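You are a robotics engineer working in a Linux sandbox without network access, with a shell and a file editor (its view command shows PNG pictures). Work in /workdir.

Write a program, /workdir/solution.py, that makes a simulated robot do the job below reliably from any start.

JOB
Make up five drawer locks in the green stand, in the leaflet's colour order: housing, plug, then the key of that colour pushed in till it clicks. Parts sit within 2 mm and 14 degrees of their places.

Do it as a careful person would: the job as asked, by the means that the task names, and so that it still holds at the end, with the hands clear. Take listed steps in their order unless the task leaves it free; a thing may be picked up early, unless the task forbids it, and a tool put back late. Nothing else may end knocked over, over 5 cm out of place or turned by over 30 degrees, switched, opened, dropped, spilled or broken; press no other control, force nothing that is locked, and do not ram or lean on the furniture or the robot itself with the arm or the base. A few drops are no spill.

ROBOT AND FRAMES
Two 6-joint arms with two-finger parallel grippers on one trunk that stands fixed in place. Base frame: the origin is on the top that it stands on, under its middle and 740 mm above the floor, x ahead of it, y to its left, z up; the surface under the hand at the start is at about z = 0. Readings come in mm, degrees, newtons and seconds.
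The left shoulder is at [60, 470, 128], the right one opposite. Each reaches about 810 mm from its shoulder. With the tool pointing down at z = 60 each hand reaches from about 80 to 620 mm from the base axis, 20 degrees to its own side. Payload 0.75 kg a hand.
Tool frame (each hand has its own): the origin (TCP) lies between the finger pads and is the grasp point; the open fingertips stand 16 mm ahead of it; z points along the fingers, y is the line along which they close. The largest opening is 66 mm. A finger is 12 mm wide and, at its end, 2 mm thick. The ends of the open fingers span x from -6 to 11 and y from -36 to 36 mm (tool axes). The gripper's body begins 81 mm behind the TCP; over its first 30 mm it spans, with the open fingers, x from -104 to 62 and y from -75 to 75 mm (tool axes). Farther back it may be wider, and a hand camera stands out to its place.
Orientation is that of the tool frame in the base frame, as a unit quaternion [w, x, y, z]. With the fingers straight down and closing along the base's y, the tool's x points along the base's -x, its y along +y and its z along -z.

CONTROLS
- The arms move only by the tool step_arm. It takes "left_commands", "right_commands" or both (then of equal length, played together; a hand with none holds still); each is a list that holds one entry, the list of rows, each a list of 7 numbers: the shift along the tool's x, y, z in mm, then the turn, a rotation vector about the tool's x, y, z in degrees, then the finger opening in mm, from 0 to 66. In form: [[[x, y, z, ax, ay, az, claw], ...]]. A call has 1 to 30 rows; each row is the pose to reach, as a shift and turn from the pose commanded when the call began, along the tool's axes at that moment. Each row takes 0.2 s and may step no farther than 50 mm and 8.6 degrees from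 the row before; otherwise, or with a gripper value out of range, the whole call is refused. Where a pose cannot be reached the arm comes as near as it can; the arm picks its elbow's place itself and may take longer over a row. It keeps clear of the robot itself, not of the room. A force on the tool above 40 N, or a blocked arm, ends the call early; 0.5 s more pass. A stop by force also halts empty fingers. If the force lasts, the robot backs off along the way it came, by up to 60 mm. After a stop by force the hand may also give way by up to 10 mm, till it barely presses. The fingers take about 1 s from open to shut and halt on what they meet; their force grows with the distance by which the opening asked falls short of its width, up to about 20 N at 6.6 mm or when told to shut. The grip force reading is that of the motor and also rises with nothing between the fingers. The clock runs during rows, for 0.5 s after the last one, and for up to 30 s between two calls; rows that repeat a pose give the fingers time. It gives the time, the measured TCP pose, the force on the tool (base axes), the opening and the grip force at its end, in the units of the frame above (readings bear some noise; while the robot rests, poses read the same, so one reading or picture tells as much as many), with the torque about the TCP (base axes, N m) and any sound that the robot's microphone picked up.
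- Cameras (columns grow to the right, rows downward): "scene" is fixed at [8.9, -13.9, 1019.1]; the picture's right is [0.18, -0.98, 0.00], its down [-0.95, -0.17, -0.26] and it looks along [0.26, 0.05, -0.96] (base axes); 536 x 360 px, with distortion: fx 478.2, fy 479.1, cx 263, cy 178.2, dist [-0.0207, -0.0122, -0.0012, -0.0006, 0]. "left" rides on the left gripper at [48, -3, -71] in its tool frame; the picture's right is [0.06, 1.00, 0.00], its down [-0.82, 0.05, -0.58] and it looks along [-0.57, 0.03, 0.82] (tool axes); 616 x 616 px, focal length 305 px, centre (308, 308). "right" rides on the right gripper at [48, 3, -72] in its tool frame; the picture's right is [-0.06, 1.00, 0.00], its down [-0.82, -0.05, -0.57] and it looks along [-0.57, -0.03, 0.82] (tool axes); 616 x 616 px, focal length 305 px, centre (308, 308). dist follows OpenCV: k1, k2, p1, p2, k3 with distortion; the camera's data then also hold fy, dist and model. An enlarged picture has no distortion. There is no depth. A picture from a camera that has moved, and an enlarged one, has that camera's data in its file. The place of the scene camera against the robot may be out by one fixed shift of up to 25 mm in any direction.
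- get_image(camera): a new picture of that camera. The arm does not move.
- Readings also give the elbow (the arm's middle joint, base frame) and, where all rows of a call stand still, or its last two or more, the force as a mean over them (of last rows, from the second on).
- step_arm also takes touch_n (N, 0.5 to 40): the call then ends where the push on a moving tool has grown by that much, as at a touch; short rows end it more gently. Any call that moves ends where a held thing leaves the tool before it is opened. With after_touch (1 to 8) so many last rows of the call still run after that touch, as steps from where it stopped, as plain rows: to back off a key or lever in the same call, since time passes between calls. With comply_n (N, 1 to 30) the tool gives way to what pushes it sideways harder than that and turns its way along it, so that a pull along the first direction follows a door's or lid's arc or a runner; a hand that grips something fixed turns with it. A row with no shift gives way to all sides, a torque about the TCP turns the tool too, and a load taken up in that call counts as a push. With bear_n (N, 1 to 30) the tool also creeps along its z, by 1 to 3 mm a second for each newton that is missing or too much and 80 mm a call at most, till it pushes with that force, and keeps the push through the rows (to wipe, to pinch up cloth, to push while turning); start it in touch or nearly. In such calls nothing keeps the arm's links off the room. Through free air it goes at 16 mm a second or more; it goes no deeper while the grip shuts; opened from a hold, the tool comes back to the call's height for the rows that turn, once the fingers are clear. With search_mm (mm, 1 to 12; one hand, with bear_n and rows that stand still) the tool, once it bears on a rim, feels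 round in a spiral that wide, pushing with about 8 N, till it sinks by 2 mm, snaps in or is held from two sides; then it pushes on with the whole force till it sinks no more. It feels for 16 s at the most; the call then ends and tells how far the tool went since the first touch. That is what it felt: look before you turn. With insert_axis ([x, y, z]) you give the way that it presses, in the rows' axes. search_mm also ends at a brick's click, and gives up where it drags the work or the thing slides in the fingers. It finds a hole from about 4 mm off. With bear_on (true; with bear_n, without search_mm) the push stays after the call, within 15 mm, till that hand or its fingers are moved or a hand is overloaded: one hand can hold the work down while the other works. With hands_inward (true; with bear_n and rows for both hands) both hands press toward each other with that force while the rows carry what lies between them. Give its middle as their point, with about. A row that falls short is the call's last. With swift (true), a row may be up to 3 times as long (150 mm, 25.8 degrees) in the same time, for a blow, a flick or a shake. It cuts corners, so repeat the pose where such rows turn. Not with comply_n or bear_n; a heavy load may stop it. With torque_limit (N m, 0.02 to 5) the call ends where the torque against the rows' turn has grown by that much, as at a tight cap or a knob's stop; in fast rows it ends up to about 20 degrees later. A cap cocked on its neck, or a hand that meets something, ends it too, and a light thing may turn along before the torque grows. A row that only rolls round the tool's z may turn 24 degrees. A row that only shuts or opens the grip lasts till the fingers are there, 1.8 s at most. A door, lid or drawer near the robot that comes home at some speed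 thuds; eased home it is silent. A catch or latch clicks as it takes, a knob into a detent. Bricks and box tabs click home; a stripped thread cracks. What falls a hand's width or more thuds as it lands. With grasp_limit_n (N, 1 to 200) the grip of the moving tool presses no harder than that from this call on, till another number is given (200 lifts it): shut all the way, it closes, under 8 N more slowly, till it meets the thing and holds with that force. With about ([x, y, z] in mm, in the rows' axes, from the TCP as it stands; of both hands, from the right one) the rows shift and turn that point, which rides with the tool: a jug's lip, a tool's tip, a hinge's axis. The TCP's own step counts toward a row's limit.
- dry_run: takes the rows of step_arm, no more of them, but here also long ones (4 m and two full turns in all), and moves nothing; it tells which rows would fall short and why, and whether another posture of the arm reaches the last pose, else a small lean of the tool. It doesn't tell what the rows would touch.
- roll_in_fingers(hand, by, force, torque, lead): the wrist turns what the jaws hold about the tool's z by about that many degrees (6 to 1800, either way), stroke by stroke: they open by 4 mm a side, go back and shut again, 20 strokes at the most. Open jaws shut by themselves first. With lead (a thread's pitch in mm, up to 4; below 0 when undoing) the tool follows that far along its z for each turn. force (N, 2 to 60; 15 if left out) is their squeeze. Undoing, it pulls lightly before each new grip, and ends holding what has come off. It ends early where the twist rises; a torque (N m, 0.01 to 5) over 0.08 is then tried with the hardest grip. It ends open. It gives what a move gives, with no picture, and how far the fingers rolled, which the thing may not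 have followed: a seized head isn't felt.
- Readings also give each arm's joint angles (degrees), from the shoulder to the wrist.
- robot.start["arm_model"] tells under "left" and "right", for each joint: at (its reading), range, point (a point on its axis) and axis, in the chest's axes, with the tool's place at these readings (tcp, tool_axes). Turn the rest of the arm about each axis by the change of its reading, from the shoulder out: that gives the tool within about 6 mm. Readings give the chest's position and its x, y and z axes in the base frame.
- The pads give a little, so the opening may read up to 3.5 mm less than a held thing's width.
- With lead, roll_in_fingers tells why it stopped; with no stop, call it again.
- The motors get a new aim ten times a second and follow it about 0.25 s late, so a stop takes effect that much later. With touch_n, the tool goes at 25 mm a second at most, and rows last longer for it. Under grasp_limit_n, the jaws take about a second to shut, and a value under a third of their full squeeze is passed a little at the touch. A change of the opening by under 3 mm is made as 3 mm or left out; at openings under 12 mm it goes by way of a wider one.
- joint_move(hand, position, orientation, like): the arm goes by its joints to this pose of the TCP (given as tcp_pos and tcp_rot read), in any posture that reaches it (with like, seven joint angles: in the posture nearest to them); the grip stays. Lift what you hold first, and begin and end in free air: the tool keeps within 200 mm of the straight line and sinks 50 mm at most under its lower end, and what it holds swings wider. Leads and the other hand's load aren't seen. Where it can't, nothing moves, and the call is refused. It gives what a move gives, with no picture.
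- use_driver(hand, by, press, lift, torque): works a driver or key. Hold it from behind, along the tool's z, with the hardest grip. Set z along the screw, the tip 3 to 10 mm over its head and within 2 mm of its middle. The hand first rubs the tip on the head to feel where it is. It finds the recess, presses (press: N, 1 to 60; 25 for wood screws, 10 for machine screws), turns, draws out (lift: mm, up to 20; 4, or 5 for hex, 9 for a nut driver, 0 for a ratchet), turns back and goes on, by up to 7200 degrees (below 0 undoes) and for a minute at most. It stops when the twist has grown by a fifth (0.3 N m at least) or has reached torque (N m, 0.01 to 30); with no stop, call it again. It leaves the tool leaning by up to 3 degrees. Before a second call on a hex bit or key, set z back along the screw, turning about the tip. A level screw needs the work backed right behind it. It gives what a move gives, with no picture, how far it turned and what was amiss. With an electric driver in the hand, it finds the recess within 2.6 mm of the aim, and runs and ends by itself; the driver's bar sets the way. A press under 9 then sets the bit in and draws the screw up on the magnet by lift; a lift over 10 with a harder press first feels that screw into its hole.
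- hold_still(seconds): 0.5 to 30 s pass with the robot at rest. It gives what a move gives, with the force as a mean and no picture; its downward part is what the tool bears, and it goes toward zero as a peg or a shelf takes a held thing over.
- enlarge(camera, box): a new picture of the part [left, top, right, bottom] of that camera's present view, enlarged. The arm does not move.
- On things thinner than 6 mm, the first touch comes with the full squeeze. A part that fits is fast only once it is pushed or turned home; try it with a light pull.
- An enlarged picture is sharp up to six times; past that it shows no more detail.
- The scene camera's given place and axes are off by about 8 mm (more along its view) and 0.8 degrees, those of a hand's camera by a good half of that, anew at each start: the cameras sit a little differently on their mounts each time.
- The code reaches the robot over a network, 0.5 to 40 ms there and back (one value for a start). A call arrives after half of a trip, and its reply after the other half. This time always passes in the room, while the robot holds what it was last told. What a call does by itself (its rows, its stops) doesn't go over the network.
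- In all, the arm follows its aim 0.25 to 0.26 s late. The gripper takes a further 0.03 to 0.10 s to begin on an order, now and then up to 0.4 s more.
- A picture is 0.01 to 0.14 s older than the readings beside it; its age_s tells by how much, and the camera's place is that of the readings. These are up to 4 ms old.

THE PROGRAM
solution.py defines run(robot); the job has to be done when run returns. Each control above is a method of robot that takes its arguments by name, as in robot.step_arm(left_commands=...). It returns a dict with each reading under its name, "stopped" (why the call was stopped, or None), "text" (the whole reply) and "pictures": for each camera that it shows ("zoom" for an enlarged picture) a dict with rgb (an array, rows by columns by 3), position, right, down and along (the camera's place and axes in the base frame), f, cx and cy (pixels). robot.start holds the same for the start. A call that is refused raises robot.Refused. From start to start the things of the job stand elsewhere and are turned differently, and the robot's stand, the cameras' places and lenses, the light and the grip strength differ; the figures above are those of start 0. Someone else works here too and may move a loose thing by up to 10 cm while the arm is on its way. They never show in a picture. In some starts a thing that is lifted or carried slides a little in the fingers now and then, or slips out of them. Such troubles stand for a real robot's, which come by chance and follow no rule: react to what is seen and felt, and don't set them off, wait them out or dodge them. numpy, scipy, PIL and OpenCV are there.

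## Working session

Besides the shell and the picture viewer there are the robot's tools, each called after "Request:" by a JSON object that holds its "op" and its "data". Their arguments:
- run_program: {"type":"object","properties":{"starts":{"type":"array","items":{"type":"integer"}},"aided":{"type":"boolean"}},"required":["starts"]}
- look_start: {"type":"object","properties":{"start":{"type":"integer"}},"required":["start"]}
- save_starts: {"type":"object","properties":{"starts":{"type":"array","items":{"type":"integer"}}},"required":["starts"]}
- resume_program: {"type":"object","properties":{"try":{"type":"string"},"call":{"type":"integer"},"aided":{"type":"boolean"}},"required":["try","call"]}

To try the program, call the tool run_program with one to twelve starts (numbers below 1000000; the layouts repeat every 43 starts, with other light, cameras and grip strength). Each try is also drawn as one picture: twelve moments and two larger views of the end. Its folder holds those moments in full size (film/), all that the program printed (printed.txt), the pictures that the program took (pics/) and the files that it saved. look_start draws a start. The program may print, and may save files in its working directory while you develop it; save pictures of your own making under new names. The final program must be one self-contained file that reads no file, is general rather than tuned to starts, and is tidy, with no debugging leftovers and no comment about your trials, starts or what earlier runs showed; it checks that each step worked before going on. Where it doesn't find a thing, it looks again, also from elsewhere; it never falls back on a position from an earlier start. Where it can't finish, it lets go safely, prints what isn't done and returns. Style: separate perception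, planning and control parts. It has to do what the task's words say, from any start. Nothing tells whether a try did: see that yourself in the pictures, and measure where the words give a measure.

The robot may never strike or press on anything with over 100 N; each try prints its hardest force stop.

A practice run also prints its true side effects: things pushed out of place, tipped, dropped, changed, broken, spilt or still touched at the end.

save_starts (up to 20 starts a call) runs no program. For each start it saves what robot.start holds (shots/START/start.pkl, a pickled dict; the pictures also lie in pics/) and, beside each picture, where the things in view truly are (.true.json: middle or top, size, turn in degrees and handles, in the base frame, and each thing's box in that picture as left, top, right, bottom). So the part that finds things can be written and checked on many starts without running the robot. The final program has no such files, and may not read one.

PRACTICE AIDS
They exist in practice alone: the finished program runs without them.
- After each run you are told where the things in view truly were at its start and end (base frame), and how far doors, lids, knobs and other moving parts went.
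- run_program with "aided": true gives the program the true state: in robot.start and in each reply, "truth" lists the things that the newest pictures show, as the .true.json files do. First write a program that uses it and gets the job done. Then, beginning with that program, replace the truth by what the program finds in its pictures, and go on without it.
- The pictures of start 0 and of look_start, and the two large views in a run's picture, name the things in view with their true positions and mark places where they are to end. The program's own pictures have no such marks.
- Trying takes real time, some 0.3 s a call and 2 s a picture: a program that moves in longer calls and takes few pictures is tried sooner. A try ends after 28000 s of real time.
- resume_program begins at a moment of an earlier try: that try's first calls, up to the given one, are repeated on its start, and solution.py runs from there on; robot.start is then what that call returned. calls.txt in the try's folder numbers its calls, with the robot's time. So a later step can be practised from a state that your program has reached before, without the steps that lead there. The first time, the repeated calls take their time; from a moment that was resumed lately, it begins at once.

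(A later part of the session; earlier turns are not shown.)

```bash
cd /workdir && cat dev/src/70_job*
```

```text
# ---------------------------------------------------------------- control: handling the parts

# Shifts in mm, along the stand and across it, by which each new try at a hole differs from the measured place.
PECKS = [(0, 0), (0, 0), (0.45, 0), (-0.45, 0), (0, 0.6), (0, -0.6), (0.8, 0), (-0.8, 0), (0.4, 0.9), (-0.4, -0.9)]


class Carry:
    """One trip of one part: to its seat if the grasp allows that, else to a place where it can be taken better."""

    def __init__(self, scout, part, lock, shunned):
        self.scout, self.world, self.failures = scout, scout.world, len(shunned)
        self.part, self.kind, self.lock, self.shunned = part, part.kind, lock, shunned
        self.arm = self.plan = self.held = None
        self.entered, self.whereabouts = False, part.middle

    def run(self):
        try:
            tool, pull = self.hover()
            if pull is not None:
                self.drag(tool, pull)
            elif tool is not None:
                self.take(tool)
                self.deliver()
        except SETBACKS:
            self.abandon()
            raise

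    def decide(self, looks):
        """Arm and tool pose for a grasp; where none fits, or only an awkward one that has failed before, for a drag with its pull."""
        self.plan = Plan(self.world, self.scout.arms, self.part, self.lock)
        wishes = self.arm, 12.0 * looks, self.shunned
        cost, arm, tool = self.plan.pick(*wishes)
        note(pick=tool, cost=cost, side=arm.side, part=self.part.pose, kind=self.kind.name)  #DBG
        if looks and not self.part.lock and (np.isinf(cost) or cost > 300 and self.failures > 1):
            drag_cost, *drag = self.plan.drag(*wishes)
            note(drag=drag[1], cost=drag_cost, side=drag[0].side, pull=drag[2])  #DBG
            if np.isfinite(drag_cost):
                return drag
        return (arm, tool, None) if np.isfinite(cost) else (None, None, None)

    def hover(self):
        """Brings a hand over the part and settles on a tool pose and a pull, in the light of what it sees from there."""
        for looks in range(6):
            arm, tool, pull = self.decide(looks) if looks or self.part.support > FIRM_SUPPORT else (None, None, None)
            if arm is None:
                if looks:
                    break
                self.arm = self.scout.view_from(self.part.middle, 150)
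                if self.arm is None:
                    break
            elif arm is self.arm and np.abs(tool.shifted(HOVER * EZ).minus(arm.pose)).max() < 22:
                if arm.reaches(tool.shifted(-2 * EZ)):
                    return tool, pull
                note(barred=tool)  #DBG
                arm.widen_berth()
                self.shunned.append(tool.R)
                continue
            try:
                if arm is not None:
                    self.arm = arm
                    self.scout.use(arm)
                    arm.swing(arm.chain.reach(tool.shifted(HOVER * EZ)), self.world.solids(), claw=self.kind.opening)
                self.part = self.scout.inspect(self.arm, self.part)
            except Mishap:
                self.shunned.append(self.arm.pose.R if tool is None else tool.R)
                raise
            if self.part is None:
                return None, None
        raise Mishap(f"no grasp fits a {self.kind.name}")

    def drag(self, tool, pull):
        arm = self.arm
        self.shunned.append(tool.R)
        arm.grip(0)
        arm.go(Pose(arm.pose.p, tool.R), tool.shifted(22 * EZ))
        arm.creep(tool.shifted(-12 * EZ), 3.0, 4.0, FINGERTIP)
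        note(pressed=arm.pose.minus(tool), force=arm.force)  #DBG
        if arm.pose.p[2] > tool.p[2] + 6:
            raise Mishap(f"the way down to a {self.kind.name} is blocked")
        start = arm.pose
        for share in np.linspace(0.25, 1, 4):
            arm.go(start.shifted(share * pull + (arm.pose.p[2] - start.p[2] - 1.5 * (arm.force[2] < 7)) * EZ), step=4, pressing=True)
            note(dragged=arm.pose.minus(start), force=arm.force)  #DBG
            if np.linalg.norm(arm.force) > HARDEST_PUSH:
                break
        self.part.pose = self.part.pose.shifted((arm.pose.p - start.p) * [1, 1, 0])
        self.shunned.clear()
        self.lift_clear()

    def take(self, tool):
        arm, part, kind = self.arm, self.part, self.kind
        aside = self.plan.stand_off(arm, tool)
        arm.go(Pose(arm.pose.p, tool.R), tool.shifted(aside + 30 * EZ), claw=kind.opening)
        if not arm.creep(tool.shifted(aside + 14 * EZ), 8, 6, FINGERTIP):
            raise Mishap(f"the way down to a {kind.name} is blocked")
        pads = part.pose.inv()(tool(PADS))
        fit = locate(arm.look(part.middle, 70), kind, part.pose, (1.2, 1.5, 2, 4), seated=bool(part.lock) or kind is KEY and part.standing)
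        note(second=fit.pose, shift=fit.pose(pads) - part.pose(pads), score=fit.score, count=fit.count)  #DBG
        if fit.score < 0.3:
            raise Mishap(f"a {kind.name} is no longer where it was seen")
        tool = tool.shifted(np.clip(fit.pose(pads) - part.pose(pads), [-5, -5, -2.5], [5, 5, 2.5]))
        self.shunned.append(tool.R)
        arm.settle(tool.shifted(aside), 1.5)
        arm.creep(tool.shifted(aside + 0.3 * EZ), 4, 5, FINGERTIP)
        if arm.pose.p[2] > tool.p[2] + 4:
            raise Mishap(f"the way down to a {kind.name} is blocked")
        arm.relax()
        arm.settle(tool, 0.9)
        self.held = arm.pose.inv() * fit.pose
        note(grasp=arm.pose.minus(tool))  #DBG
        arm.grip(0)
        self.held = self.held.shifted(-self.held(pads)[1] * EY)
        if not kind.width - 9 < arm.width < kind.width + 4:
            raise Mishap(f"the fingers missed a {kind.name}")
        self.world.parts.remove(part)
        self.entered = kind is KEY and bool(part.lock) and (self.world.stand.inv() * fit.pose).p[2] < kind.seat + kind.entry - kind.lead
        if not self.entered:
            arm.go(arm.pose.shifted(aside * (kind is not KEY) + 6 * EZ), arm.pose.shifted(aside * (kind is not KEY) + 25 * EZ), step=8)
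            arm.rise(22)

    def look_at_held(self, centre=None, size=80):
        """Measures the part's pose in the fingers anew; gives the picture, with the part blanked out."""
        arm = self.arm
        view = arm.look((arm.pose * self.held)(self.kind.middle) if centre is None else centre, size)
        held = find_held(view, arm.pose, self.kind, self.held)
        if held is None:
            raise Mishap(f"the {self.kind.name} in the hand isn't clear to see")
        self.held = held
        view.hide((arm.pose * held)(self.kind.hull(1.5)))
        return view

    def bring(self, goal, height):
        """Carries the part to a height over a pose."""
        load = np.array([(*self.held(z * EZ), radius) for radius, top, bottom in self.kind.drums for z in np.linspace(top, bottom, 3)])
        self.arm.swing(self.arm.chain.reach((goal * self.held.inv()).shifted(height * EZ)), self.plan.solids, load)

    def deliver(self):
        if self.entered:
            return self.drive_home(self.world.stand * self.lock.seat(self.kind))
        with suppress(Mishap):
            self.look_at_held()
        for _ in range(3):
            cost, goal, is_seat, planned = self.plan.place(self.arm, self.held)
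            note(place=goal, cost=cost, is_seat=is_seat)  #DBG
            if not np.isfinite(cost):
                break
            before = self.held
            goal = goal * planned.inv() * before
            self.bring(goal, self.kind.entry + 22 if is_seat else 30)
            seat = self.measure(goal) if is_seat else self.look_at_held()
            if np.abs(self.held.minus(before)).max() < 6:
                return self.insert(seat) if is_seat else self.set_down(goal)
        raise Mishap(f"the {self.kind.name} sits badly in the fingers")

    def set_down(self, goal):
        arm, tool = self.arm, goal * self.held.inv()
        arm.go(tool.shifted(18 * EZ), tool.shifted(7 * EZ), step=8)
        arm.creep(tool.shifted(-4 * EZ), 2.0, 2.5)
        note(down=arm.pose.minus(tool))  #DBG
        if arm.pose.p[2] > tool.p[2] + 5:
            raise Mishap(f"something is in the way of the {self.kind.name}")
        self.part.pose, self.part.lock = (arm.pose * self.held).shifted((tool.p[2] - arm.pose.p[2]) * EZ), None
        self.world.parts.append(self.part)
        self.shunned.clear()
        self.let_go()

    def let_go(self):
        if self.arm.holding:
            self.arm.relax()
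            self.arm.grip(max(self.kind.opening, self.arm.width + OPENING_MARGIN))
        self.lift_clear()

    def lift_clear(self):
        self.arm.go(self.arm.pose.shifted(14 * EZ), step=7)
        self.arm.rise(HOVER - 12)

    def measure(self, seat):
        """Measures the part and the stand in one picture; gives the seat, turned like the one given."""
        tip = (self.arm.pose * self.held)(self.kind.tip)
        view = self.look_at_held((tip + seat(-self.kind.seat * EZ)) / 2 + 5 * EZ, 135)
        measured = self.scout.see_stand(view) * self.lock.seat(self.kind)
        return measured * upright(0, 0, 0, 180 * (measured.R[:, 0] @ seat.R[:, 0] < 0))

    def depth_in(self, seat):
        """How far the part's tip is below the rim of its lock."""
        return self.kind.rim(seat) - (self.arm.pose * self.held)(self.kind.tip)[2]

    def tool_for(self, seat, depth):
        """The tool's pose with the part's tip so deep in its lock; a tilt too small to matter is left as it is."""
        goal, now = seat.shifted((self.kind.entry - depth) * EZ), self.arm.pose * self.held
        if np.abs(goal.minus(now)[3:]).max() > 1.2:
            return goal * self.held.inv()
        return self.arm.pose.shifted(goal(self.kind.tip) - now(self.kind.tip))

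    def insert(self, seat):
        """Feels for the hole with light pecks, measuring anew before each."""
        arm, kind = self.arm, self.kind
        for dither in PECKS:
            arm.go(self.tool_for(seat, min(self.depth_in(seat), -15)), step=7)
            arm.creep(self.tool_for(seat, -7), 4.0, 3.0, self.held(kind.tip))
            seat = self.measure(seat)
            tool, tip = self.tool_for(seat.shifted(self.world.stand.R @ [*dither, 0]), kind.lead + 1), self.held(kind.tip)
            arm.settle(tool, 1.5, tip)
            arm.creep(tool, 2.0, 6.0 if kind is KEY else 3.0, tip)
            note(peck=-arm.miss(tool, tip), depth=self.depth_in(seat), kind=kind.name)  #DBG
            self.entered = self.depth_in(seat) > kind.lead - 1 and (kind is not KEY or arm.creep(tool.shifted(-7 * EZ), 6.0, 12))
            if self.entered:
                return self.drive_home(seat)
            arm.go(arm.pose.shifted((self.depth_in(seat) + 17) * EZ), step=7)
        raise Mishap(f"the {kind.name} doesn't go into the {self.lock.colour} lock")

    def drive_home(self, seat):
        """Takes a part that has entered its lock the rest of the way: a key till it clicks, the others till they can drop in."""
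        arm, kind = self.arm, self.kind
        tool = arm.pose.shifted((seat.p - (arm.pose * self.held).p)[2] * EZ)
        if kind is KEY:
            arm.clicked = False
            arm.creep(tool.shifted(5 * EZ), 6.0, 12, until=lambda: arm.clicked)
            arm.creep(tool.shifted(-7 * EZ), 2.5, 24, until=lambda: arm.clicked)
            self.lock.clicked, self.lock.pushes = self.lock.clicked or arm.clicked, self.lock.pushes + 1
        else:
            arm.creep(tool.shifted((clear_of_floor(kind.opening, tool, kind.rim(seat)) + 0.3) * EZ), 4.0, 5)
        note(driven=arm.pose.minus(tool))  #DBG
        self.let_go()
        self.scout.judge(arm.look(seat.p, 135), self.lock, kind)

    def abandon(self):
        """Lets go where it does no harm, and lifts the hand clear."""
        arm = self.arm
        if arm is None:
            return
        if arm.holding and not self.entered and self.part not in self.world.parts:
            with suppress(*SETBACKS):
                self.lay_aside()
        self.whereabouts = self.part.middle if self.held is None else arm.pose.p
        if arm.pose.p[2] < 130 or arm.holding:
            self.let_go()

    def lay_aside(self):
        """Lowers what the hand holds onto a free place of the table, however it sits in the fingers."""
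        arm = self.arm
        arm.rise(25)
        spots, room = free_spots(self.plan.solids)
        part = arm.pose * self.held
        goals = part.shifted(spots - [*part(self.kind.middle)[:2], part(self.kind.hull())[:, 2].min()])
        tools = goals * self.held.inv()
        costs = arm.chain.strain(arm.chain.reach(tools.shifted(30 * EZ))) + 0.1 * np.linalg.norm(tools.p - arm.pose.p, axis=1) - room
        costs += 100 * ~np.isfinite(hold_costs(arm, self.kind.opening, tools, 0.0, self.plan.solids, 20.0))
        tool = tools[costs.argmin()]
        self.bring(goals[costs.argmin()], 30)
        arm.creep(tool.shifted(-EZ * np.clip(tool(FINGERTIP)[2] - 3, 0, 15)), 4.0, 3)


# ---------------------------------------------------------------- control: the job

TRIES, MOST_SETBACKS, MOST_SURVEYS = 10, 40, 10


class Job:
    def __init__(self, robot):
        self.scout = Scout(robot)
        self.world = self.scout.world
        self.setbacks, self.troubles = 0, []

    def work(self):
        for step in (self.scout.calibrate, self.scout.study_leaflet):
            if not any(self.attempt(step) for _ in range(3)):
                return
        while self.scout.surveys < 3 and not self.world.all_found():
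            self.attempt(self.scout.survey)
        for _ in range(2):
            for stage, kind in enumerate(KINDS):
                for lock in self.world.locks:
                    if len(lock.parts) == stage:
                        self.fit(kind, lock)

    def attempt(self, step, *arguments):
        """Tells whether a step went through."""
        try:
            step(*arguments)
        except SETBACKS as setback:
            self.setbacks += 1
            print(setback)
            note(mishap=str(setback))  #DBG
            isinstance(setback, Mishap) or __import__("traceback").print_exc()  #DBG
            return False
        return True

    def choose(self, kind, lock):
        """The part for a lock: the one stuck in it, else the one of its colour, or the housing that has given least trouble."""
        def liking(part):
            troubles = sum(np.linalg.norm(part.middle - place) < 15 for place in self.troubles)
            return bool(part.lock), part.support > FIRM_SUPPORT, -troubles, part.middle[1]

        return max((part for part in self.world.parts if part.kind is kind and part.lock in (None, lock)
                    and (kind is HOUSING or part.colour == lock.colour)), key=liking, default=None)

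    def fit(self, kind, lock):
        """Gets one part home, by as many trips as that takes; tries at a doubtful find take turns with searches."""
        shunned, part, searches = [], None, cycle((self.scout.survey, self.scout.look_under))
        for count in range(TRIES):
            if kind in lock.parts or self.setbacks > MOST_SETBACKS:
                return
            part = part if part in self.world.parts else self.choose(kind, lock)
            if part is not None and (part.support > FIRM_SUPPORT or count % 2 == 0):
                carry = Carry(self.scout, part, lock, shunned)
                part = carry.part if self.attempt(carry.run) else self.recover(carry)
            elif self.scout.surveys < MOST_SURVEYS:
                self.attempt(next(searches))
                part = None

    def recover(self, carry):
        """Looks at how things stand after a trip that went wrong."""
        scout, lock = self.scout, carry.lock
        self.troubles.append(carry.part.middle)
        if scout.stand_lost:
            self.attempt(scout.find_stand_again)
        if carry.part.lock or np.linalg.norm((carry.whereabouts - scout.stand(lock.seat(carry.kind).p))[:2]) < 60:
            self.attempt(scout.check, lock, carry.kind)
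        if carry.kind not in lock.parts and not any(part.lock is lock for part in self.world.parts):
            self.attempt(scout.look_round, carry.whereabouts)

    def undone(self):
        if not self.world.locks:
            return ["all five locks"]
        return [f"the {kind.name} of the {lock.colour} lock" for lock in self.world.locks for kind in KINDS if kind not in lock.parts]

    def leave(self):
        for arm in self.scout.arms:
            self.attempt(self.scout.park, arm)
        print("Not done: " + ", ".join(self.undone()) if self.undone() else "All five locks are made up.")


def run(robot):
    job = Job(robot)
    try:
        job.work()
    finally:
        job.leave()
```

```bash
cd /workdir && cat dev/src/00_head.py dev/src/10_shapes.py dev/src/27_kinds.py dev/src/50_arm.py
```

```text
from contextlib import suppress
from itertools import cycle

import numpy as np
import cv2
from scipy.optimize import linear_sum_assignment
from scipy.spatial.transform import Rotation

# ---------------------------------------------------------------- geometry

EX, EY, EZ = np.eye(3)
DOWN = np.diag([-1.0, 1.0, -1.0])


def unit(v):
    v = np.asarray(v, float)
    return v / np.maximum(np.linalg.norm(v, axis=-1, keepdims=True), 1e-9)


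def turn(vector):
    """Rotation matrices of rotation vectors in degrees."""
    vector = np.radians(np.asarray(vector, float))
    if vector.ndim == 1:
        return cv2.Rodrigues(vector)[0]
    return Rotation.from_rotvec(vector.reshape(-1, 3)).as_matrix().reshape(*vector.shape, 3)


def about(axis, angles):
    return turn(np.multiply.outer(angles, axis))


def angle_about(axis, a, b):
    """The turn round an axis, in degrees, that takes the direction a to b."""
    return np.degrees(np.arctan2(np.cross(a, b) @ axis, (a * b).sum(-1) - (a @ axis) * (b @ axis)))


def apply(matrix, vector):
    return (matrix @ vector[..., None])[..., 0]


def flipped(matrix):
    return np.swapaxes(matrix, -1, -2)


def turn_of(matrix):
    """Rotation vector, in degrees, of a rotation matrix."""
    return Rotation.from_matrix(matrix).as_rotvec(degrees=True)


def wrap(angle, period=360.0):
    return (angle + period / 2) % period - period / 2


class Pose:
    """A rigid frame, or an array of them: origin p and axes R (as columns)."""

    def __init__(self, p=(0, 0, 0), R=np.eye(3)):
        self.p, self.R = np.array(p, float), np.array(R, float)
        if self.p.shape != self.R.shape[:-1]:
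            self.p, self.R = self.p + 0 * self.R[..., 0], self.R + 0 * self.p[..., None]

    @staticmethod
    def join(poses):
        return Pose(np.vstack([pose.p.reshape(-1, 3) for pose in poses]), np.vstack([pose.R.reshape(-1, 3, 3) for pose in poses]))

    def __getitem__(self, index):
        return Pose(self.p[index], self.R[index])

    def __len__(self):
        return len(self.p)

    def __bool__(self):
        return True

    def __mul__(self, other):
        return Pose(self.p + apply(self.R, other.p), self.R @ other.R)

    def __call__(self, points):
        points = np.asarray(points, float)
        return points @ flipped(self.R) + (self.p if points.ndim == 1 else self.p[..., None, :])

    def inv(self):
        return Pose(-apply(flipped(self.R), self.p), flipped(self.R))

    def shifted(self, shift):
        return Pose(self.p + shift, self.R)

    def nudged(self, step):
        """Shifted by step[:3] and turned about its origin by step[3:], in the outer axes."""
        return Pose(self.p + step[:3], turn(step[3:]) @ self.R)

    def minus(self, other):
        return np.r_[self.p - other.p, turn_of(self.R @ other.R.T)]

    @property
    def yaw(self):
        return np.degrees(np.arctan2(self.R[..., 1, 0], self.R[..., 0, 0]))


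def upright(x, y, z, yaw=0.0):
    return Pose((x, y, z), about(EZ, yaw))


def orthonormal(matrix):
    u, _, vt = np.linalg.svd(matrix)
    return u @ vt



def slant(direction):
    """Degrees by which a direction departs from straight up."""
    return np.degrees(np.arccos(np.clip(direction[..., 2], -1, 1)))


def level_grid(xs, ys):
    return np.stack([*np.meshgrid(xs, ys), np.zeros((len(ys), len(xs)))], -1).reshape(-1, 3)


def square_grid(span, step):
    return level_grid(*[np.arange(-span, span + step / 2, step)] * 2)


class Solid:
    """An obstacle: a box with these half sides, whose outline round its z axis is widened by a radius."""

    def __init__(self, pose, half, radius=0.0):
        self.pose, self.half, self.radius = pose, np.array(half, float), radius
        self.corners = pose((self.half + [radius, radius, 0]) * [(x, y, z) for x in (1, -1) for y in (1, -1) for z in (1, -1)])
        self.top = float(np.round(self.corners[:, 2].max()))

    def distance(self, points):
        out = np.abs((points - self.pose.p) @ self.pose.R) - self.half
        side = np.hypot(*np.maximum(out[:, :2], 0).T) + np.minimum(out[:, :2].max(1), 0) - self.radius
        return np.hypot(np.maximum(side, 0), np.maximum(out[:, 2], 0)) + np.minimum(np.maximum(side, out[:, 2]), 0)


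def block(pose, low, high):
    return Solid(pose * Pose(np.add(low, high) / 2), np.subtract(high, low) / 2)

# ---------------------------------------------------------------- the things of the job, in millimetres

COLOURS = ("red", "green", "blue", "yellow", "white")

# The stand's frame lies in the middle of its top, with x from hole 1 to hole 5.
STAND_TOP, STAND_HALF_LENGTH, STAND_HALF_WIDTH, STAND_PLATE = 44.0, 130.0, 20.0, 8.0
STAND_LEG, STAND_FOOT_END, STAND_FOOT = 12.0, 152.0, 5.0
HOLE_PITCH, HOLE_RADIUS, HOLE_FLAT = 50.0, 9.88, 8.73
HOLE_X = HOLE_PITCH * np.arange(-2, 3)
STAND_BOXES = [((-STAND_HALF_LENGTH, -STAND_HALF_WIDTH, -STAND_PLATE), (STAND_HALF_LENGTH, STAND_HALF_WIDTH, 0))] + [
    ((min(s * a, s * b), -STAND_HALF_WIDTH, -STAND_TOP), (max(s * a, s * b), STAND_HALF_WIDTH, top))
    for s in (-1, 1)
    for a, b, top in ((STAND_HALF_LENGTH - STAND_LEG, STAND_HALF_LENGTH, 0),
                      (STAND_HALF_LENGTH, STAND_FOOT_END, STAND_FOOT - STAND_TOP))]

# The stand is bolted to the bench; in its frame, the back wall, the side wall and the cartons in their corner.
ROOM_BOXES = [((-900, 425, -50), (900, 900, 900)), ((685, -900, -50), (900, 900, 900)), ((375, 295, -50), (685, 425, 95))]

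# The shell board, the plug holder and the key holder; a board's frame lies in the middle of its top.
BOARD_HALF_LENGTH, BOARD_HALF_WIDTH, BOARD_HEIGHTS, POCKET, POCKET_PITCH = 95.0, 22.0, (12.0, 24.0, 32.0), (6.2, 7.5), 36.0
KEY_HOLDER_TOP = 59.0

# The leaflet's frame lies in the middle of its lower edge, with y up its face; the bar is the stand as drawn from above.
LEAFLET_HALF_WIDTH, LEAFLET_HEIGHT, LEAFLET_LEAN = 210.0, 300.0, Pose((0, 0, 3), turn(60 * EX))
LEAFLET_BAR, LEAFLET_BAR_HALF, LEAFLET_SCALE = Pose((135.2, 63.9, 0)), (60.8, 7.9), 0.4

# A part's frame lies in the middle of its top, with z up its axis and y along its notches, keyway or bow.
FLANGE_RADIUS, FLANGE_THICK, FLANGE_CHAMFER = 11.38, 3.05, 0.83
HOUSING_RADIUS, HOUSING_FLAT, HOUSING_LENGTH = 9.65, 8.42, 24.0
BORE_RADIUS, NOTCH_HALF_WIDTH, NOTCH_END = 6.4, 3.62, 8.0
CAP_RADIUS, CAP_THICK, CAP_ROUNDING = 7.39, 3.55, 1.5
PLUG_RADIUS, PLUG_BODY_END, PLUG_LENGTH, TANG, SLOT_HALF_THICK = 6.11, 28.3, 33.0, (1.7, 2.5), 0.7
KEYWAY_MOUTH, KEYWAY, KEYWAY_CHAMFER = (2.28, 4.78), (1.15, 3.71), 1.4
WAFER_Z, WAFER_HALF_WIDTH, WAFER_END, WAFER_HALF_THICK = -7.43 - 3.54 * np.arange(6), 3.13, 7.46, 0.6
BOW_HALF_WIDTH, BOW_HALF_THICK, BOW_ROUNDING, BOW_CORNER = 12.0, 2.95, 1.0, 4.5
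BOW_SIDE_END, BOW_NECK, BOW_END, KEY_SHOULDER, KEY_LENGTH = 17.8, 7.9, 22.6, 26.8, 56.0
RING_SLOT = (4.15, 3.0, 6.0)
BLADE_HALF_THICK = 0.9
BLADE = [(5.22, -BOW_END), (5.22, -KEY_SHOULDER), (3.53, -KEY_SHOULDER), (3.53, -34.3), (2.3, -40.9), (3.48, -44.4), (2.28, -52.1)]

# A finger's corners as x, distance outward from its pad, z in the tool frame.
FINGER_CORNERS = np.array([(8.6, 0, 16), (8.6, 1.7, 16), (-1.2, 0, 15.4), (-1.2, 1.7, 15.4), (11.3, 9.7, 0), (-6.8, 9.7, 0),
                           (28, 4, -42), (28, 27, -42), (-25, 6, -48), (-25, 27, -48)])
FINGERTIP, PADS, WIDE = np.array([3.7, 0.0, 16.0]), np.array([3.7, 0.0, 10.5]), 66.0
FINGER_ROOT = np.array([(x, y, z) for x, z in ((29, -44), (27, -58), (-25, -48), (18, -70), (-18, -70)) for y in (5, 28)])


def finger_points(corners, width, side):
    return (corners + [0, width / 2, 0]) * [1, side, 1]



def hand_spheres(opening):
    """Spheres that fill the gripper and the wrist, as rows of centre in the tool frame and radius."""
    z = np.array([-70, -57, -45, -35, -26, -18, -11, -5, 0, 4, 8, 12, 16.0])
    back, front, inner, outer = (np.interp(z, [-70, -45, 0, 16], side) for side in
                                 ([-18, -25, -6.8, -1.2], [18, 28, 11.3, 8.6], [5, 4, 0, 0], [28, 27, 9.7, 1.7]))
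    fingers = [np.c_[x, side * (y + opening / 2), z, 0.08 * (16 - z)]
               for x in (back, (back + front) / 2, front) for y in (inner, outer) for side in (1, -1)]
    rail = [(x, y, -86, 22) for x in (-14, 14) for y in np.linspace(-64, 64, 7)]
    body = [(54, 0, -79, 21), (38, 0, -98, 24), (-88, 0, -113, 33), (-58, 0, -113, 33), (0, 0, -125, 46), (0, 0, -165, 46), (0, 0, -200, 50)]
    return np.vstack([*fingers, rail, body])


# ---------------------------------------------------------------- perception: kinds of parts and the state of the table

OPENING_MARGIN, SEAT_TOLERANCE = 9.0, 2.0
# Grades of how well a picture bears out a part, and the colour misfit past which it can't have that colour.
LEAST_SUPPORT, DOUBTFUL_SUPPORT, FIRM_SUPPORT, SURE_SUPPORT, WORST_MISFIT = 0.3, 0.37, 0.42, 0.5, 1.5


class Kind:
    """What is known of one kind of part.

    rests are its poses on a level support at the origin, by name; drums fill it, as radius, top and bottom;
    width is what the fingers hold, holds are the depths under its top at which they may, each with their leans to its axis;
    seat is the height of its top over the stand when it is home, entry how far it then reaches into what takes it,
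    and lead the depth past which it can no longer catch on the rim.
    """

    def __init__(self, name, model, drums, width, holds, rests, seat, entry, lead):
        self.name, self.model, self.drums, self.width, self.holds = name, model, drums, width, holds
        self.rests, self.seat, self.entry, self.lead = rests, seat, entry, lead
        self.length, self.opening = -drums[-1][2], width + OPENING_MARGIN
        self.middle, self.tip = -EZ * self.length / 2, -EZ * self.length

    def rim(self, seat):
        """The height of the opening that takes the part."""
        return seat.p[2] - self.length + self.entry

    def hull(self, margin=0.0):
        if self is KEY:
            return np.array([(x * (BOW_HALF_THICK + margin), y * (r + margin), z) for x in (1, -1) for y in (1, -1)
                             for r, top, bottom in self.drums for z in (top + margin, bottom - margin)])
        return np.vstack([ring(r + margin, z, 16)[:, :3] for r, top, bottom in self.drums for z in (top + margin, bottom - margin)])

    def solids(self, pose):
        return [block(pose, (-BOW_HALF_THICK, -r, bottom), (BOW_HALF_THICK, r, top)) if self is KEY else
                Solid(pose * Pose((0, 0, (top + bottom) / 2)), (0, 0, (top - bottom) / 2), r) for r, top, bottom in self.drums]


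def lying(length, height, slope, roll):
    """A part on its side, with its middle at that height and its top toward +x."""
    return Pose((0, 0, height), about(EY, 90.0 - slope) @ about(EZ, roll)) * Pose((0, 0, length / 2))


FROM_TOP, FROM_SIDE, FROM_TIP = (0, 10, 20, 28, 35, 42, 49, 56, 70, 90), (75, 90, 105), (90, 110, 124, 131, 138, 145)
HOUSING = Kind("housing", housing_model, [(FLANGE_RADIUS, 0, -FLANGE_THICK), (HOUSING_RADIUS, -FLANGE_THICK, -HOUSING_LENGTH)],
               2 * FLANGE_RADIUS, {1.7: FROM_TOP, 12.0: FROM_SIDE, 19.0: FROM_TIP},
               {"standing": [Pose((0, 0, HOUSING_LENGTH))], "inverted": [Pose(R=DOWN)],
                "lying": [lying(HOUSING_LENGTH, 10.0, 8, 0), lying(HOUSING_LENGTH, 10.5, 5, 60), lying(HOUSING_LENGTH, 10.5, 5, 120)]},
               FLANGE_THICK, HOUSING_LENGTH - FLANGE_THICK, 4.5)
PLUG = Kind("plug", plug_model, [(CAP_RADIUS, 0, -PLUG_BODY_END), (3.8, -PLUG_BODY_END, -PLUG_LENGTH)],
            2 * CAP_RADIUS, {1.7: FROM_TOP, 14.0: FROM_SIDE, 24.0: FROM_TIP},
            {"standing": [upright(0, 0, PLUG_LENGTH, yaw) for yaw in (0, 180)], "inverted": [Pose(R=DOWN)],
             "lying": [lying(PLUG_LENGTH, 6.7 + 0.7 * (roll % 180 > 0), 3 * (roll % 180 == 0), roll) for roll in (0, 90, 180, 270)]},
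            HOUSING.seat + CAP_THICK, PLUG_LENGTH - CAP_THICK, 10.5)
KEY = Kind("key", key_model, [(BOW_HALF_WIDTH, 0, -BOW_END), (BLADE[2][0], -BOW_END, -KEY_LENGTH)],
           2 * BOW_HALF_WIDTH, {10.0: (0, 10, 20, 28, 35, 90, 110, 124, 138, 152, 166, 180), 15.0: (42, 49, 56, 70, 80)},
           {"standing": [Pose((0, 0, KEY_HOLDER_TOP))], "lying": [lying(KEY_LENGTH, BOW_HALF_THICK, 0, 0)]},
           PLUG.seat + KEY_SHOULDER, KEY_LENGTH - KEY_SHOULDER, 5.5)
KINDS = (HOUSING, PLUG, KEY)


class Part:
    """A part as it was seen: misfits tell how unlike each colour it looked, support how sure the find is; lock is where it sticks."""

    def __init__(self, kind, pose, misfits=None, support=1.0, lock=None):
        self.kind, self.pose, self.support, self.lock = kind, pose, support, lock
        self.misfits = misfits or {colour: 9.0 * (colour != lock.colour) for colour in COLOURS}
        self.colour = lock.colour if lock else None

    @property
    def middle(self):
        return self.pose(self.kind.middle)

    @property
    def standing(self):
        return slant(self.pose.R[:, 2]) < 30


class Lock:
    """One of the stand's five places; parts holds the poses, in the stand's frame, of what is home there."""

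    def __init__(self, index, colour):
        self.index, self.colour, self.parts = index, colour, {}
        self.clicked, self.pushes = False, 0

    def holds(self, kind, pose):
        """Whether a part that is seen at a pose is home; a key must have clicked, or have been pushed hard time and again."""
        return pose.p[2] < kind.seat + SEAT_TOLERANCE and (kind is not KEY or self.clicked or self.pushes > 2)

    def seat(self, kind):
        """Where a part of this kind belongs, in the stand's frame."""
        if kind is HOUSING:
            return Pose((HOLE_X[self.index], 0, kind.seat))
        under = self.parts[KINDS[KINDS.index(kind) - 1]]
        return upright(*under.p[:2], kind.seat, under.yaw)


class World:
    """Where the things on the table are."""

    def __init__(self, bases):
        self.stand, self.leaflet = None, None
        self.room, self.boards, self.parts, self.locks = [], [], [], []
        self.robot = [Solid(Pose((0, 0, 400)), (0, 0, 400), 25), Solid(Pose((0, 0, 15)), (0, 0, 15), 58)]
        for x, y, _ in bases:
            self.robot += [Solid(Pose((x, y, 10)), (0, 0, 10), 103), Solid(Pose((x, y, 60)), (0, 0, 60), 58)]

    def furniture(self):
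        if self.leaflet is None:
            solids = [block(upright(360, -70, 0, -90) * LEAFLET_LEAN, (-330, 0, -200), (330, LEAFLET_HEIGHT, 0))]
        else:
            solids = [block(self.leaflet, (-LEAFLET_HALF_WIDTH, -3, -170), (LEAFLET_HALF_WIDTH, LEAFLET_HEIGHT, 0))]
        return self.robot + self.room + solids

    def place_stand(self, stand):
        self.stand, self.room = stand, [block(stand, *box) for box in ROOM_BOXES]

    def all_found(self):
        sure = [part.kind for part in self.parts if part.support > FIRM_SUPPORT]
        return len(self.boards) == len(BOARD_HEIGHTS) and all(sure.count(kind) >= len(self.locks) for kind in KINDS)

    def supports(self, filled=True):
        """The boards and the stand; the stand filled down to the table, or open under its plate."""
        solids = [block(board, (-BOARD_HALF_LENGTH, -BOARD_HALF_WIDTH, -board.p[2]), (BOARD_HALF_LENGTH, BOARD_HALF_WIDTH, 0))
                  for board in self.boards]
        boxes = [((-x, -STAND_HALF_WIDTH, -STAND_TOP), (x, STAND_HALF_WIDTH, top))
                 for x, top in ((STAND_HALF_LENGTH, 0), (STAND_FOOT_END, STAND_FOOT + 3 - STAND_TOP))]
        return solids + [block(self.stand, *box) for box in (boxes if filled else STAND_BOXES) if self.stand is not None]

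    def hides(self, points, eye):
        """Which points the boards and the stand hide from an eye."""
        return np.any([behind(solid.pose.inv()(points), solid.pose.inv()(eye), 1.5 - solid.half, solid.half - 1.5)
                       for solid in self.supports(filled=False)], 0)

    def seated(self):
        return [Part(kind, self.stand * pose, lock=lock) for lock in self.locks for kind, pose in lock.parts.items()]

    def solids(self, without=None, filled=True):
        parts = [part for part in self.parts + self.seated() if part is not without]
        return self.furniture() + self.supports(filled) + [solid for part in parts for solid in part.kind.solids(part.pose)]

    def has_room(self, point):
        """Whether a loose part may lie at a point."""
        low = np.array([[*point[:2], 10.0]])
        return -40 < point[0] < 620 and abs(point[1]) < 640 and min(solid.distance(low)[0] for solid in self.furniture()) > 4

    def floors(self, point, margin):
        """Heights of the supports within a margin of a point, seen from above; the table unless a board covers it well."""
        gaps = [(solid.top, Solid(solid.pose, [*solid.half[:2], 1e3]).distance(point[None])[0]) for solid in self.supports()]
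        heights = [height for height, gap in gaps if gap < margin]
        return heights if any(gap < -margin for _, gap in gaps[:len(self.boards)]) else heights + [0.0]


# ---------------------------------------------------------------- control: one arm

# Degrees by which friction lets each joint trail its aim.
DEAD_BAND = np.array([0.12, 0.8, 0.48, 0.2, 0.25, 0.2])
# Newtons: what friction adds to the upward force while a hand sinks freely, at least and at most; the hardest push.
FREE_DRAG, HARDEST_PUSH = (2.0, 4.0), 32.0


class Mishap(Exception):
    """A step didn't work out; the job goes on from a fresh look."""


SETBACKS = (Mishap, ValueError, cv2.error)


class Arm:
    """One arm with its gripper and camera. q are the motors' readings, q + offset the true joint angles.

    berth is the room round its base from which the robot keeps the hand out.
    """

    def __init__(self, robot, side):
        self.robot, self.side = robot, side
        self.sign = 1 if side == "left" else -1
        self.chain = Chain(robot.start, side)
        self.claw, self.clicked = WIDE, False
        self.berth = Solid(Pose(self.chain.points[0] * [1, 1, 0]), (0, 0, 88), 106)
        self.lag, self.offset = np.zeros(6), np.zeros(6)
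        self.read(robot.start)
        self.eye = Eye(self.chain.pose(self.q).inv() * View(robot.start["pictures"][side]).camera)

    @property
    def pose(self):
        return self.chain.pose(self.q + self.offset)

    @property
    def holding(self):
        return self.claw == 0 and self.width > 3

    def read(self, reply):
        w, x, y, z = reply[self.side + "_tcp_rot"]
        read = Pose(reply[self.side + "_tcp_pos"], Rotation.from_quat([x, y, z, w]).as_matrix())
        q = np.array(reply[self.side + "_joint angles"])[JOINTS]
        tool, jac = self.chain.jacobian(q)
        self.q = q + np.linalg.solve(jac.T @ jac + np.eye(6), jac.T @ read.minus(tool))
        self.width = reply[self.side + "_grip_width"]
        self.force = np.array(reply[self.side + "_contact_force"])
        self.clicked |= any(sound in str(reply.get("heard")) for sound in ("snap", "click"))

    def look(self, at=None, size=None, box=None):
        """A picture from the hand: the whole, or enlarged to a box of pixels or to so many mm round a point."""
        if at is not None:
            whole = View(self.robot.start["pictures"][self.side])
            whole.camera = self.pose * self.eye.pose
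            half = int(np.clip(size / 2 * whole.scale(at), whole.size[0] / 12, whole.size[0] / 2))
            u, v = np.clip(whole.project(at), half, whole.size - half).astype(int).tolist()
            box = [u - half, v - half, u + half, v + half]
        if box is None:
            view = View(self.robot.get_image(camera=self.side)["pictures"][self.side])
        else:
            view = View(self.robot.enlarge(camera=self.side, box=box)["pictures"]["zoom"])
        view.rgb = cv2.transform(view.rgb, np.diag(self.eye.gains))
        q = self.chain.solve(view.camera * self.eye.given.inv(), self.q)
        if q is not None:
            self.lag, self.q = self.lag + self.q - q, q
        tool = self.pose
        view.camera = tool * self.eye.pose
        for side in (1, -1):
            for corners in (FINGER_CORNERS, FINGER_ROOT):
                view.hide(tool(finger_points(corners, self.width, side)))
        margin = 2 * int(0.25 * view.scale(tool(FINGERTIP))) + 3
        view.hidden = cv2.dilate(view.hidden, np.ones((margin, margin), np.uint8))
        note(cam=view.camera, tool=tool, width=self.width, side=self.side, gains=self.eye.gains)  #DBG
        return view

    def commands(self, aims):
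        """The rows for some aims, which are given as motor angles."""
        steps = self.chain.pose(self.q + self.lag).inv() * self.chain.pose(np.array(aims))
        return {self.side + "_commands": [np.c_[steps.p, turn_of(steps.R), np.full(len(aims), self.claw)].tolist()]}

    def reaches(self, goal):
        """Whether the robot lets the tool go straight to a pose near by."""
        q = self.chain.solve(goal, self.q + self.offset)
        return q is not None and "short" not in self.robot.dry_run(**self.commands([q - self.offset]))["text"]

    def widen_berth(self):
        if self.q[2] > FOLDED:
            self.berth = Solid(self.berth.pose, self.berth.half + 3 * EZ, self.berth.radius + 5)

    def send(self, aims, claw=None, pressing=False):
        """Plays rows. Unless it is pressing, what lag friction doesn't explain is taken for sag."""
        before, held = self.q, self.holding and claw is None
        self.claw = self.claw if claw is None else float(min(claw, WIDE))
        try:
            reply = self.robot.step_arm(**self.commands(aims))
        except self.robot.Refused as refusal:
            raise Mishap(f"the {self.side} arm refused a move: {refusal}") from refusal
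        self.read(reply)
        moved = self.q - before
        trust = 0 if pressing else np.clip((np.abs(moved) - 0.1) / 3.0, 0, 1) * 0.7 + 0.3 * (np.abs(moved) > 0.1)
        if "short by" not in reply["text"]:
            self.lag = aims[-1] - self.q
        self.lag += trust * (np.sign(moved) * DEAD_BAND - self.lag)
        if reply["stopped"]:
            self.lag = np.zeros(6)
            raise Mishap(f"the {self.side} arm was stopped: {reply['stopped']}")
        if held and not self.holding:
            raise Mishap(f"the {self.side} hand holds nothing")

    def grip(self, opening):
        self.send([self.q + self.lag] * 3, opening)

    def relax(self):
        """Takes back the push that the arm has built up against something."""
        self.send([self.q] * 2)

    def follow(self, path, step=33.0, claw=None, pressing=False):
        """Moves along true joint angles, so many mm a row, with each aim ahead by what friction will take."""
        tools = self.chain.pose(path)
        turns = np.linalg.norm(turn_of(tools.R[1:] @ flipped(tools.R[:-1])), axis=1)
        rows = np.r_[0, np.maximum(np.linalg.norm(np.diff(tools.p, axis=0), axis=1) / step, turns / 6.0).cumsum()]
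        at = np.linspace(0, rows[-1], max(2, int(np.ceil(rows[-1])) + 1))
        path = np.stack([np.interp(at, rows, joint) for joint in np.transpose(path)], 1)
        for first in range(0, len(path) - 1, 28):
            lag, aims = self.lag if pressing else np.clip(self.lag, -2.5 * DEAD_BAND, 2.5 * DEAD_BAND), []
            piece = path[first:first + 29]
            for a, b in zip(piece, piece[1:]):
                way = np.sign(b - a) * (np.abs(b - a) > 0.02)
                lag = lag + way * np.maximum(0.85 * DEAD_BAND - way * lag, 0)
                aims.append(b - self.offset + lag)
            self.send(aims + aims[-1:], claw, pressing)

    def go(self, *goals, **options):
        """Moves the tool in straight lines through some poses."""
        path, start = [self.q + self.offset], self.pose
        for goal in goals:
            gap = goal.minus(start)
            for t in np.linspace(0, 1, 2 + int(np.abs(gap).max() / 12))[1:]:
                path.append(self.chain.solve(start.nudged(gap * t), path[-1]))
                if path[-1] is None:
                    raise Mishap(f"the {self.side} arm can't reach that far")
            start = goal
        self.follow(np.array(path), **options)

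    def miss(self, goal, tip):
        """The level shift that would bring a point of the tool over its place in a pose."""
        return (goal(tip) - self.pose(tip)) * [1, 1, 0]

    def steer(self, goal, tip, drop=0.0, pressing=False):
        """Brings a point of the tool over its place while it sinks; a small miss is left to the wrist, which sticks least."""
        here, miss, now = self.pose, self.miss(goal, tip), self.q + self.offset
        q = self.chain.solve(here.shifted(-drop * EZ), now)
        if q is None or np.linalg.norm(miss) > 3 or np.abs(goal.minus(here)[3:]).max() > 2:
            return self.go(goal.shifted((here.p[2] - drop - goal.p[2]) * EZ), pressing=pressing)
        if np.linalg.norm(miss) > 0.15:
            tool, axes, points = self.chain.links(q)
            jac = np.c_[np.radians(np.cross(axes, tool(tip) - points))[:, :2], axes[:, 2]][3:].T
            q[3:] += np.linalg.solve(jac.T @ jac + 0.05 * np.eye(3), jac.T @ miss)
        self.follow(np.array([now, q]), pressing=pressing)

    def settle(self, goal, tolerance, tip=FINGERTIP):
        for _ in range(3):
            if np.linalg.norm(self.miss(goal, tip)) > tolerance:
                self.steer(goal, tip)
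                note(settle=-self.miss(goal, tip))  #DBG

    def creep(self, goal, step, limit, tip=None, until=lambda: False):
        """Sinks step by step to the height of a pose, straight down or steering a point of the tool to its place.

        Tells whether it got there; it stops where its push has grown by the limit in N, or a little more while it makes headway.
        """
        free, short = None, 0.0
        for _ in range(60):
            here = self.pose
            gap = here.p[2] - goal.p[2]
            if gap < 0.5 or until():
                return True
            drop = min(step, max(gap, 1.0))
            self.steer(*((here, FINGERTIP) if tip is None else (goal, tip)), drop, pressing=True)
            headway = here.p[2] - self.pose.p[2]
            short += drop - headway
            note(creep=np.r_[-self.miss(goal, FINGERTIP if tip is None else tip)[:2], self.pose.p[2] - goal.p[2]], force=self.force, short=short, free=free)  #DBG
            if free is None or headway > 0.6 * drop:
                free, short = np.clip(self.force[2], *FREE_DRAG), 0.0
            push = self.force[2] - free
            if push > limit + 2.5 * (short < 3.5) or short > 2 * limit + 2 or np.linalg.norm(self.force) > HARDEST_PUSH:
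                break
        return until()

    def rise(self, height, **options):
        """Moves straight up, drawing in toward the shoulder where the arm would get too long."""
        tool = self.pose
        inward = unit((self.chain.points[1] - tool.p) * [1, 1, 0])
        goals = tool.shifted(height * EZ + np.outer(np.arange(0, 60, 4.0), inward))
        self.go(goals[np.argmax(self.chain.reach(goals)[:, 2] > 12)], **options)

    def swing(self, q, solids, load=None, claw=None):
        """Goes to a posture by a clear route; load are spheres in the tool frame that it carries."""
        if q is None or not np.all(np.isfinite(q)):
            raise Mishap(f"the {self.side} arm can't reach that far")
        spheres = hand_spheres(self.width if claw is None else max(claw, self.width))
        spheres = spheres if load is None else np.vstack([spheres, load])
        try:
            self.follow(route(self.chain, self.q + self.offset, q, spheres, solids), claw=claw)
            if np.linalg.norm(self.pose.p - self.chain.pose(q).p) > 20:
                raise Mishap(f"the {self.side} arm fell short")
        except Mishap:
            self.widen_berth()
            raise
```

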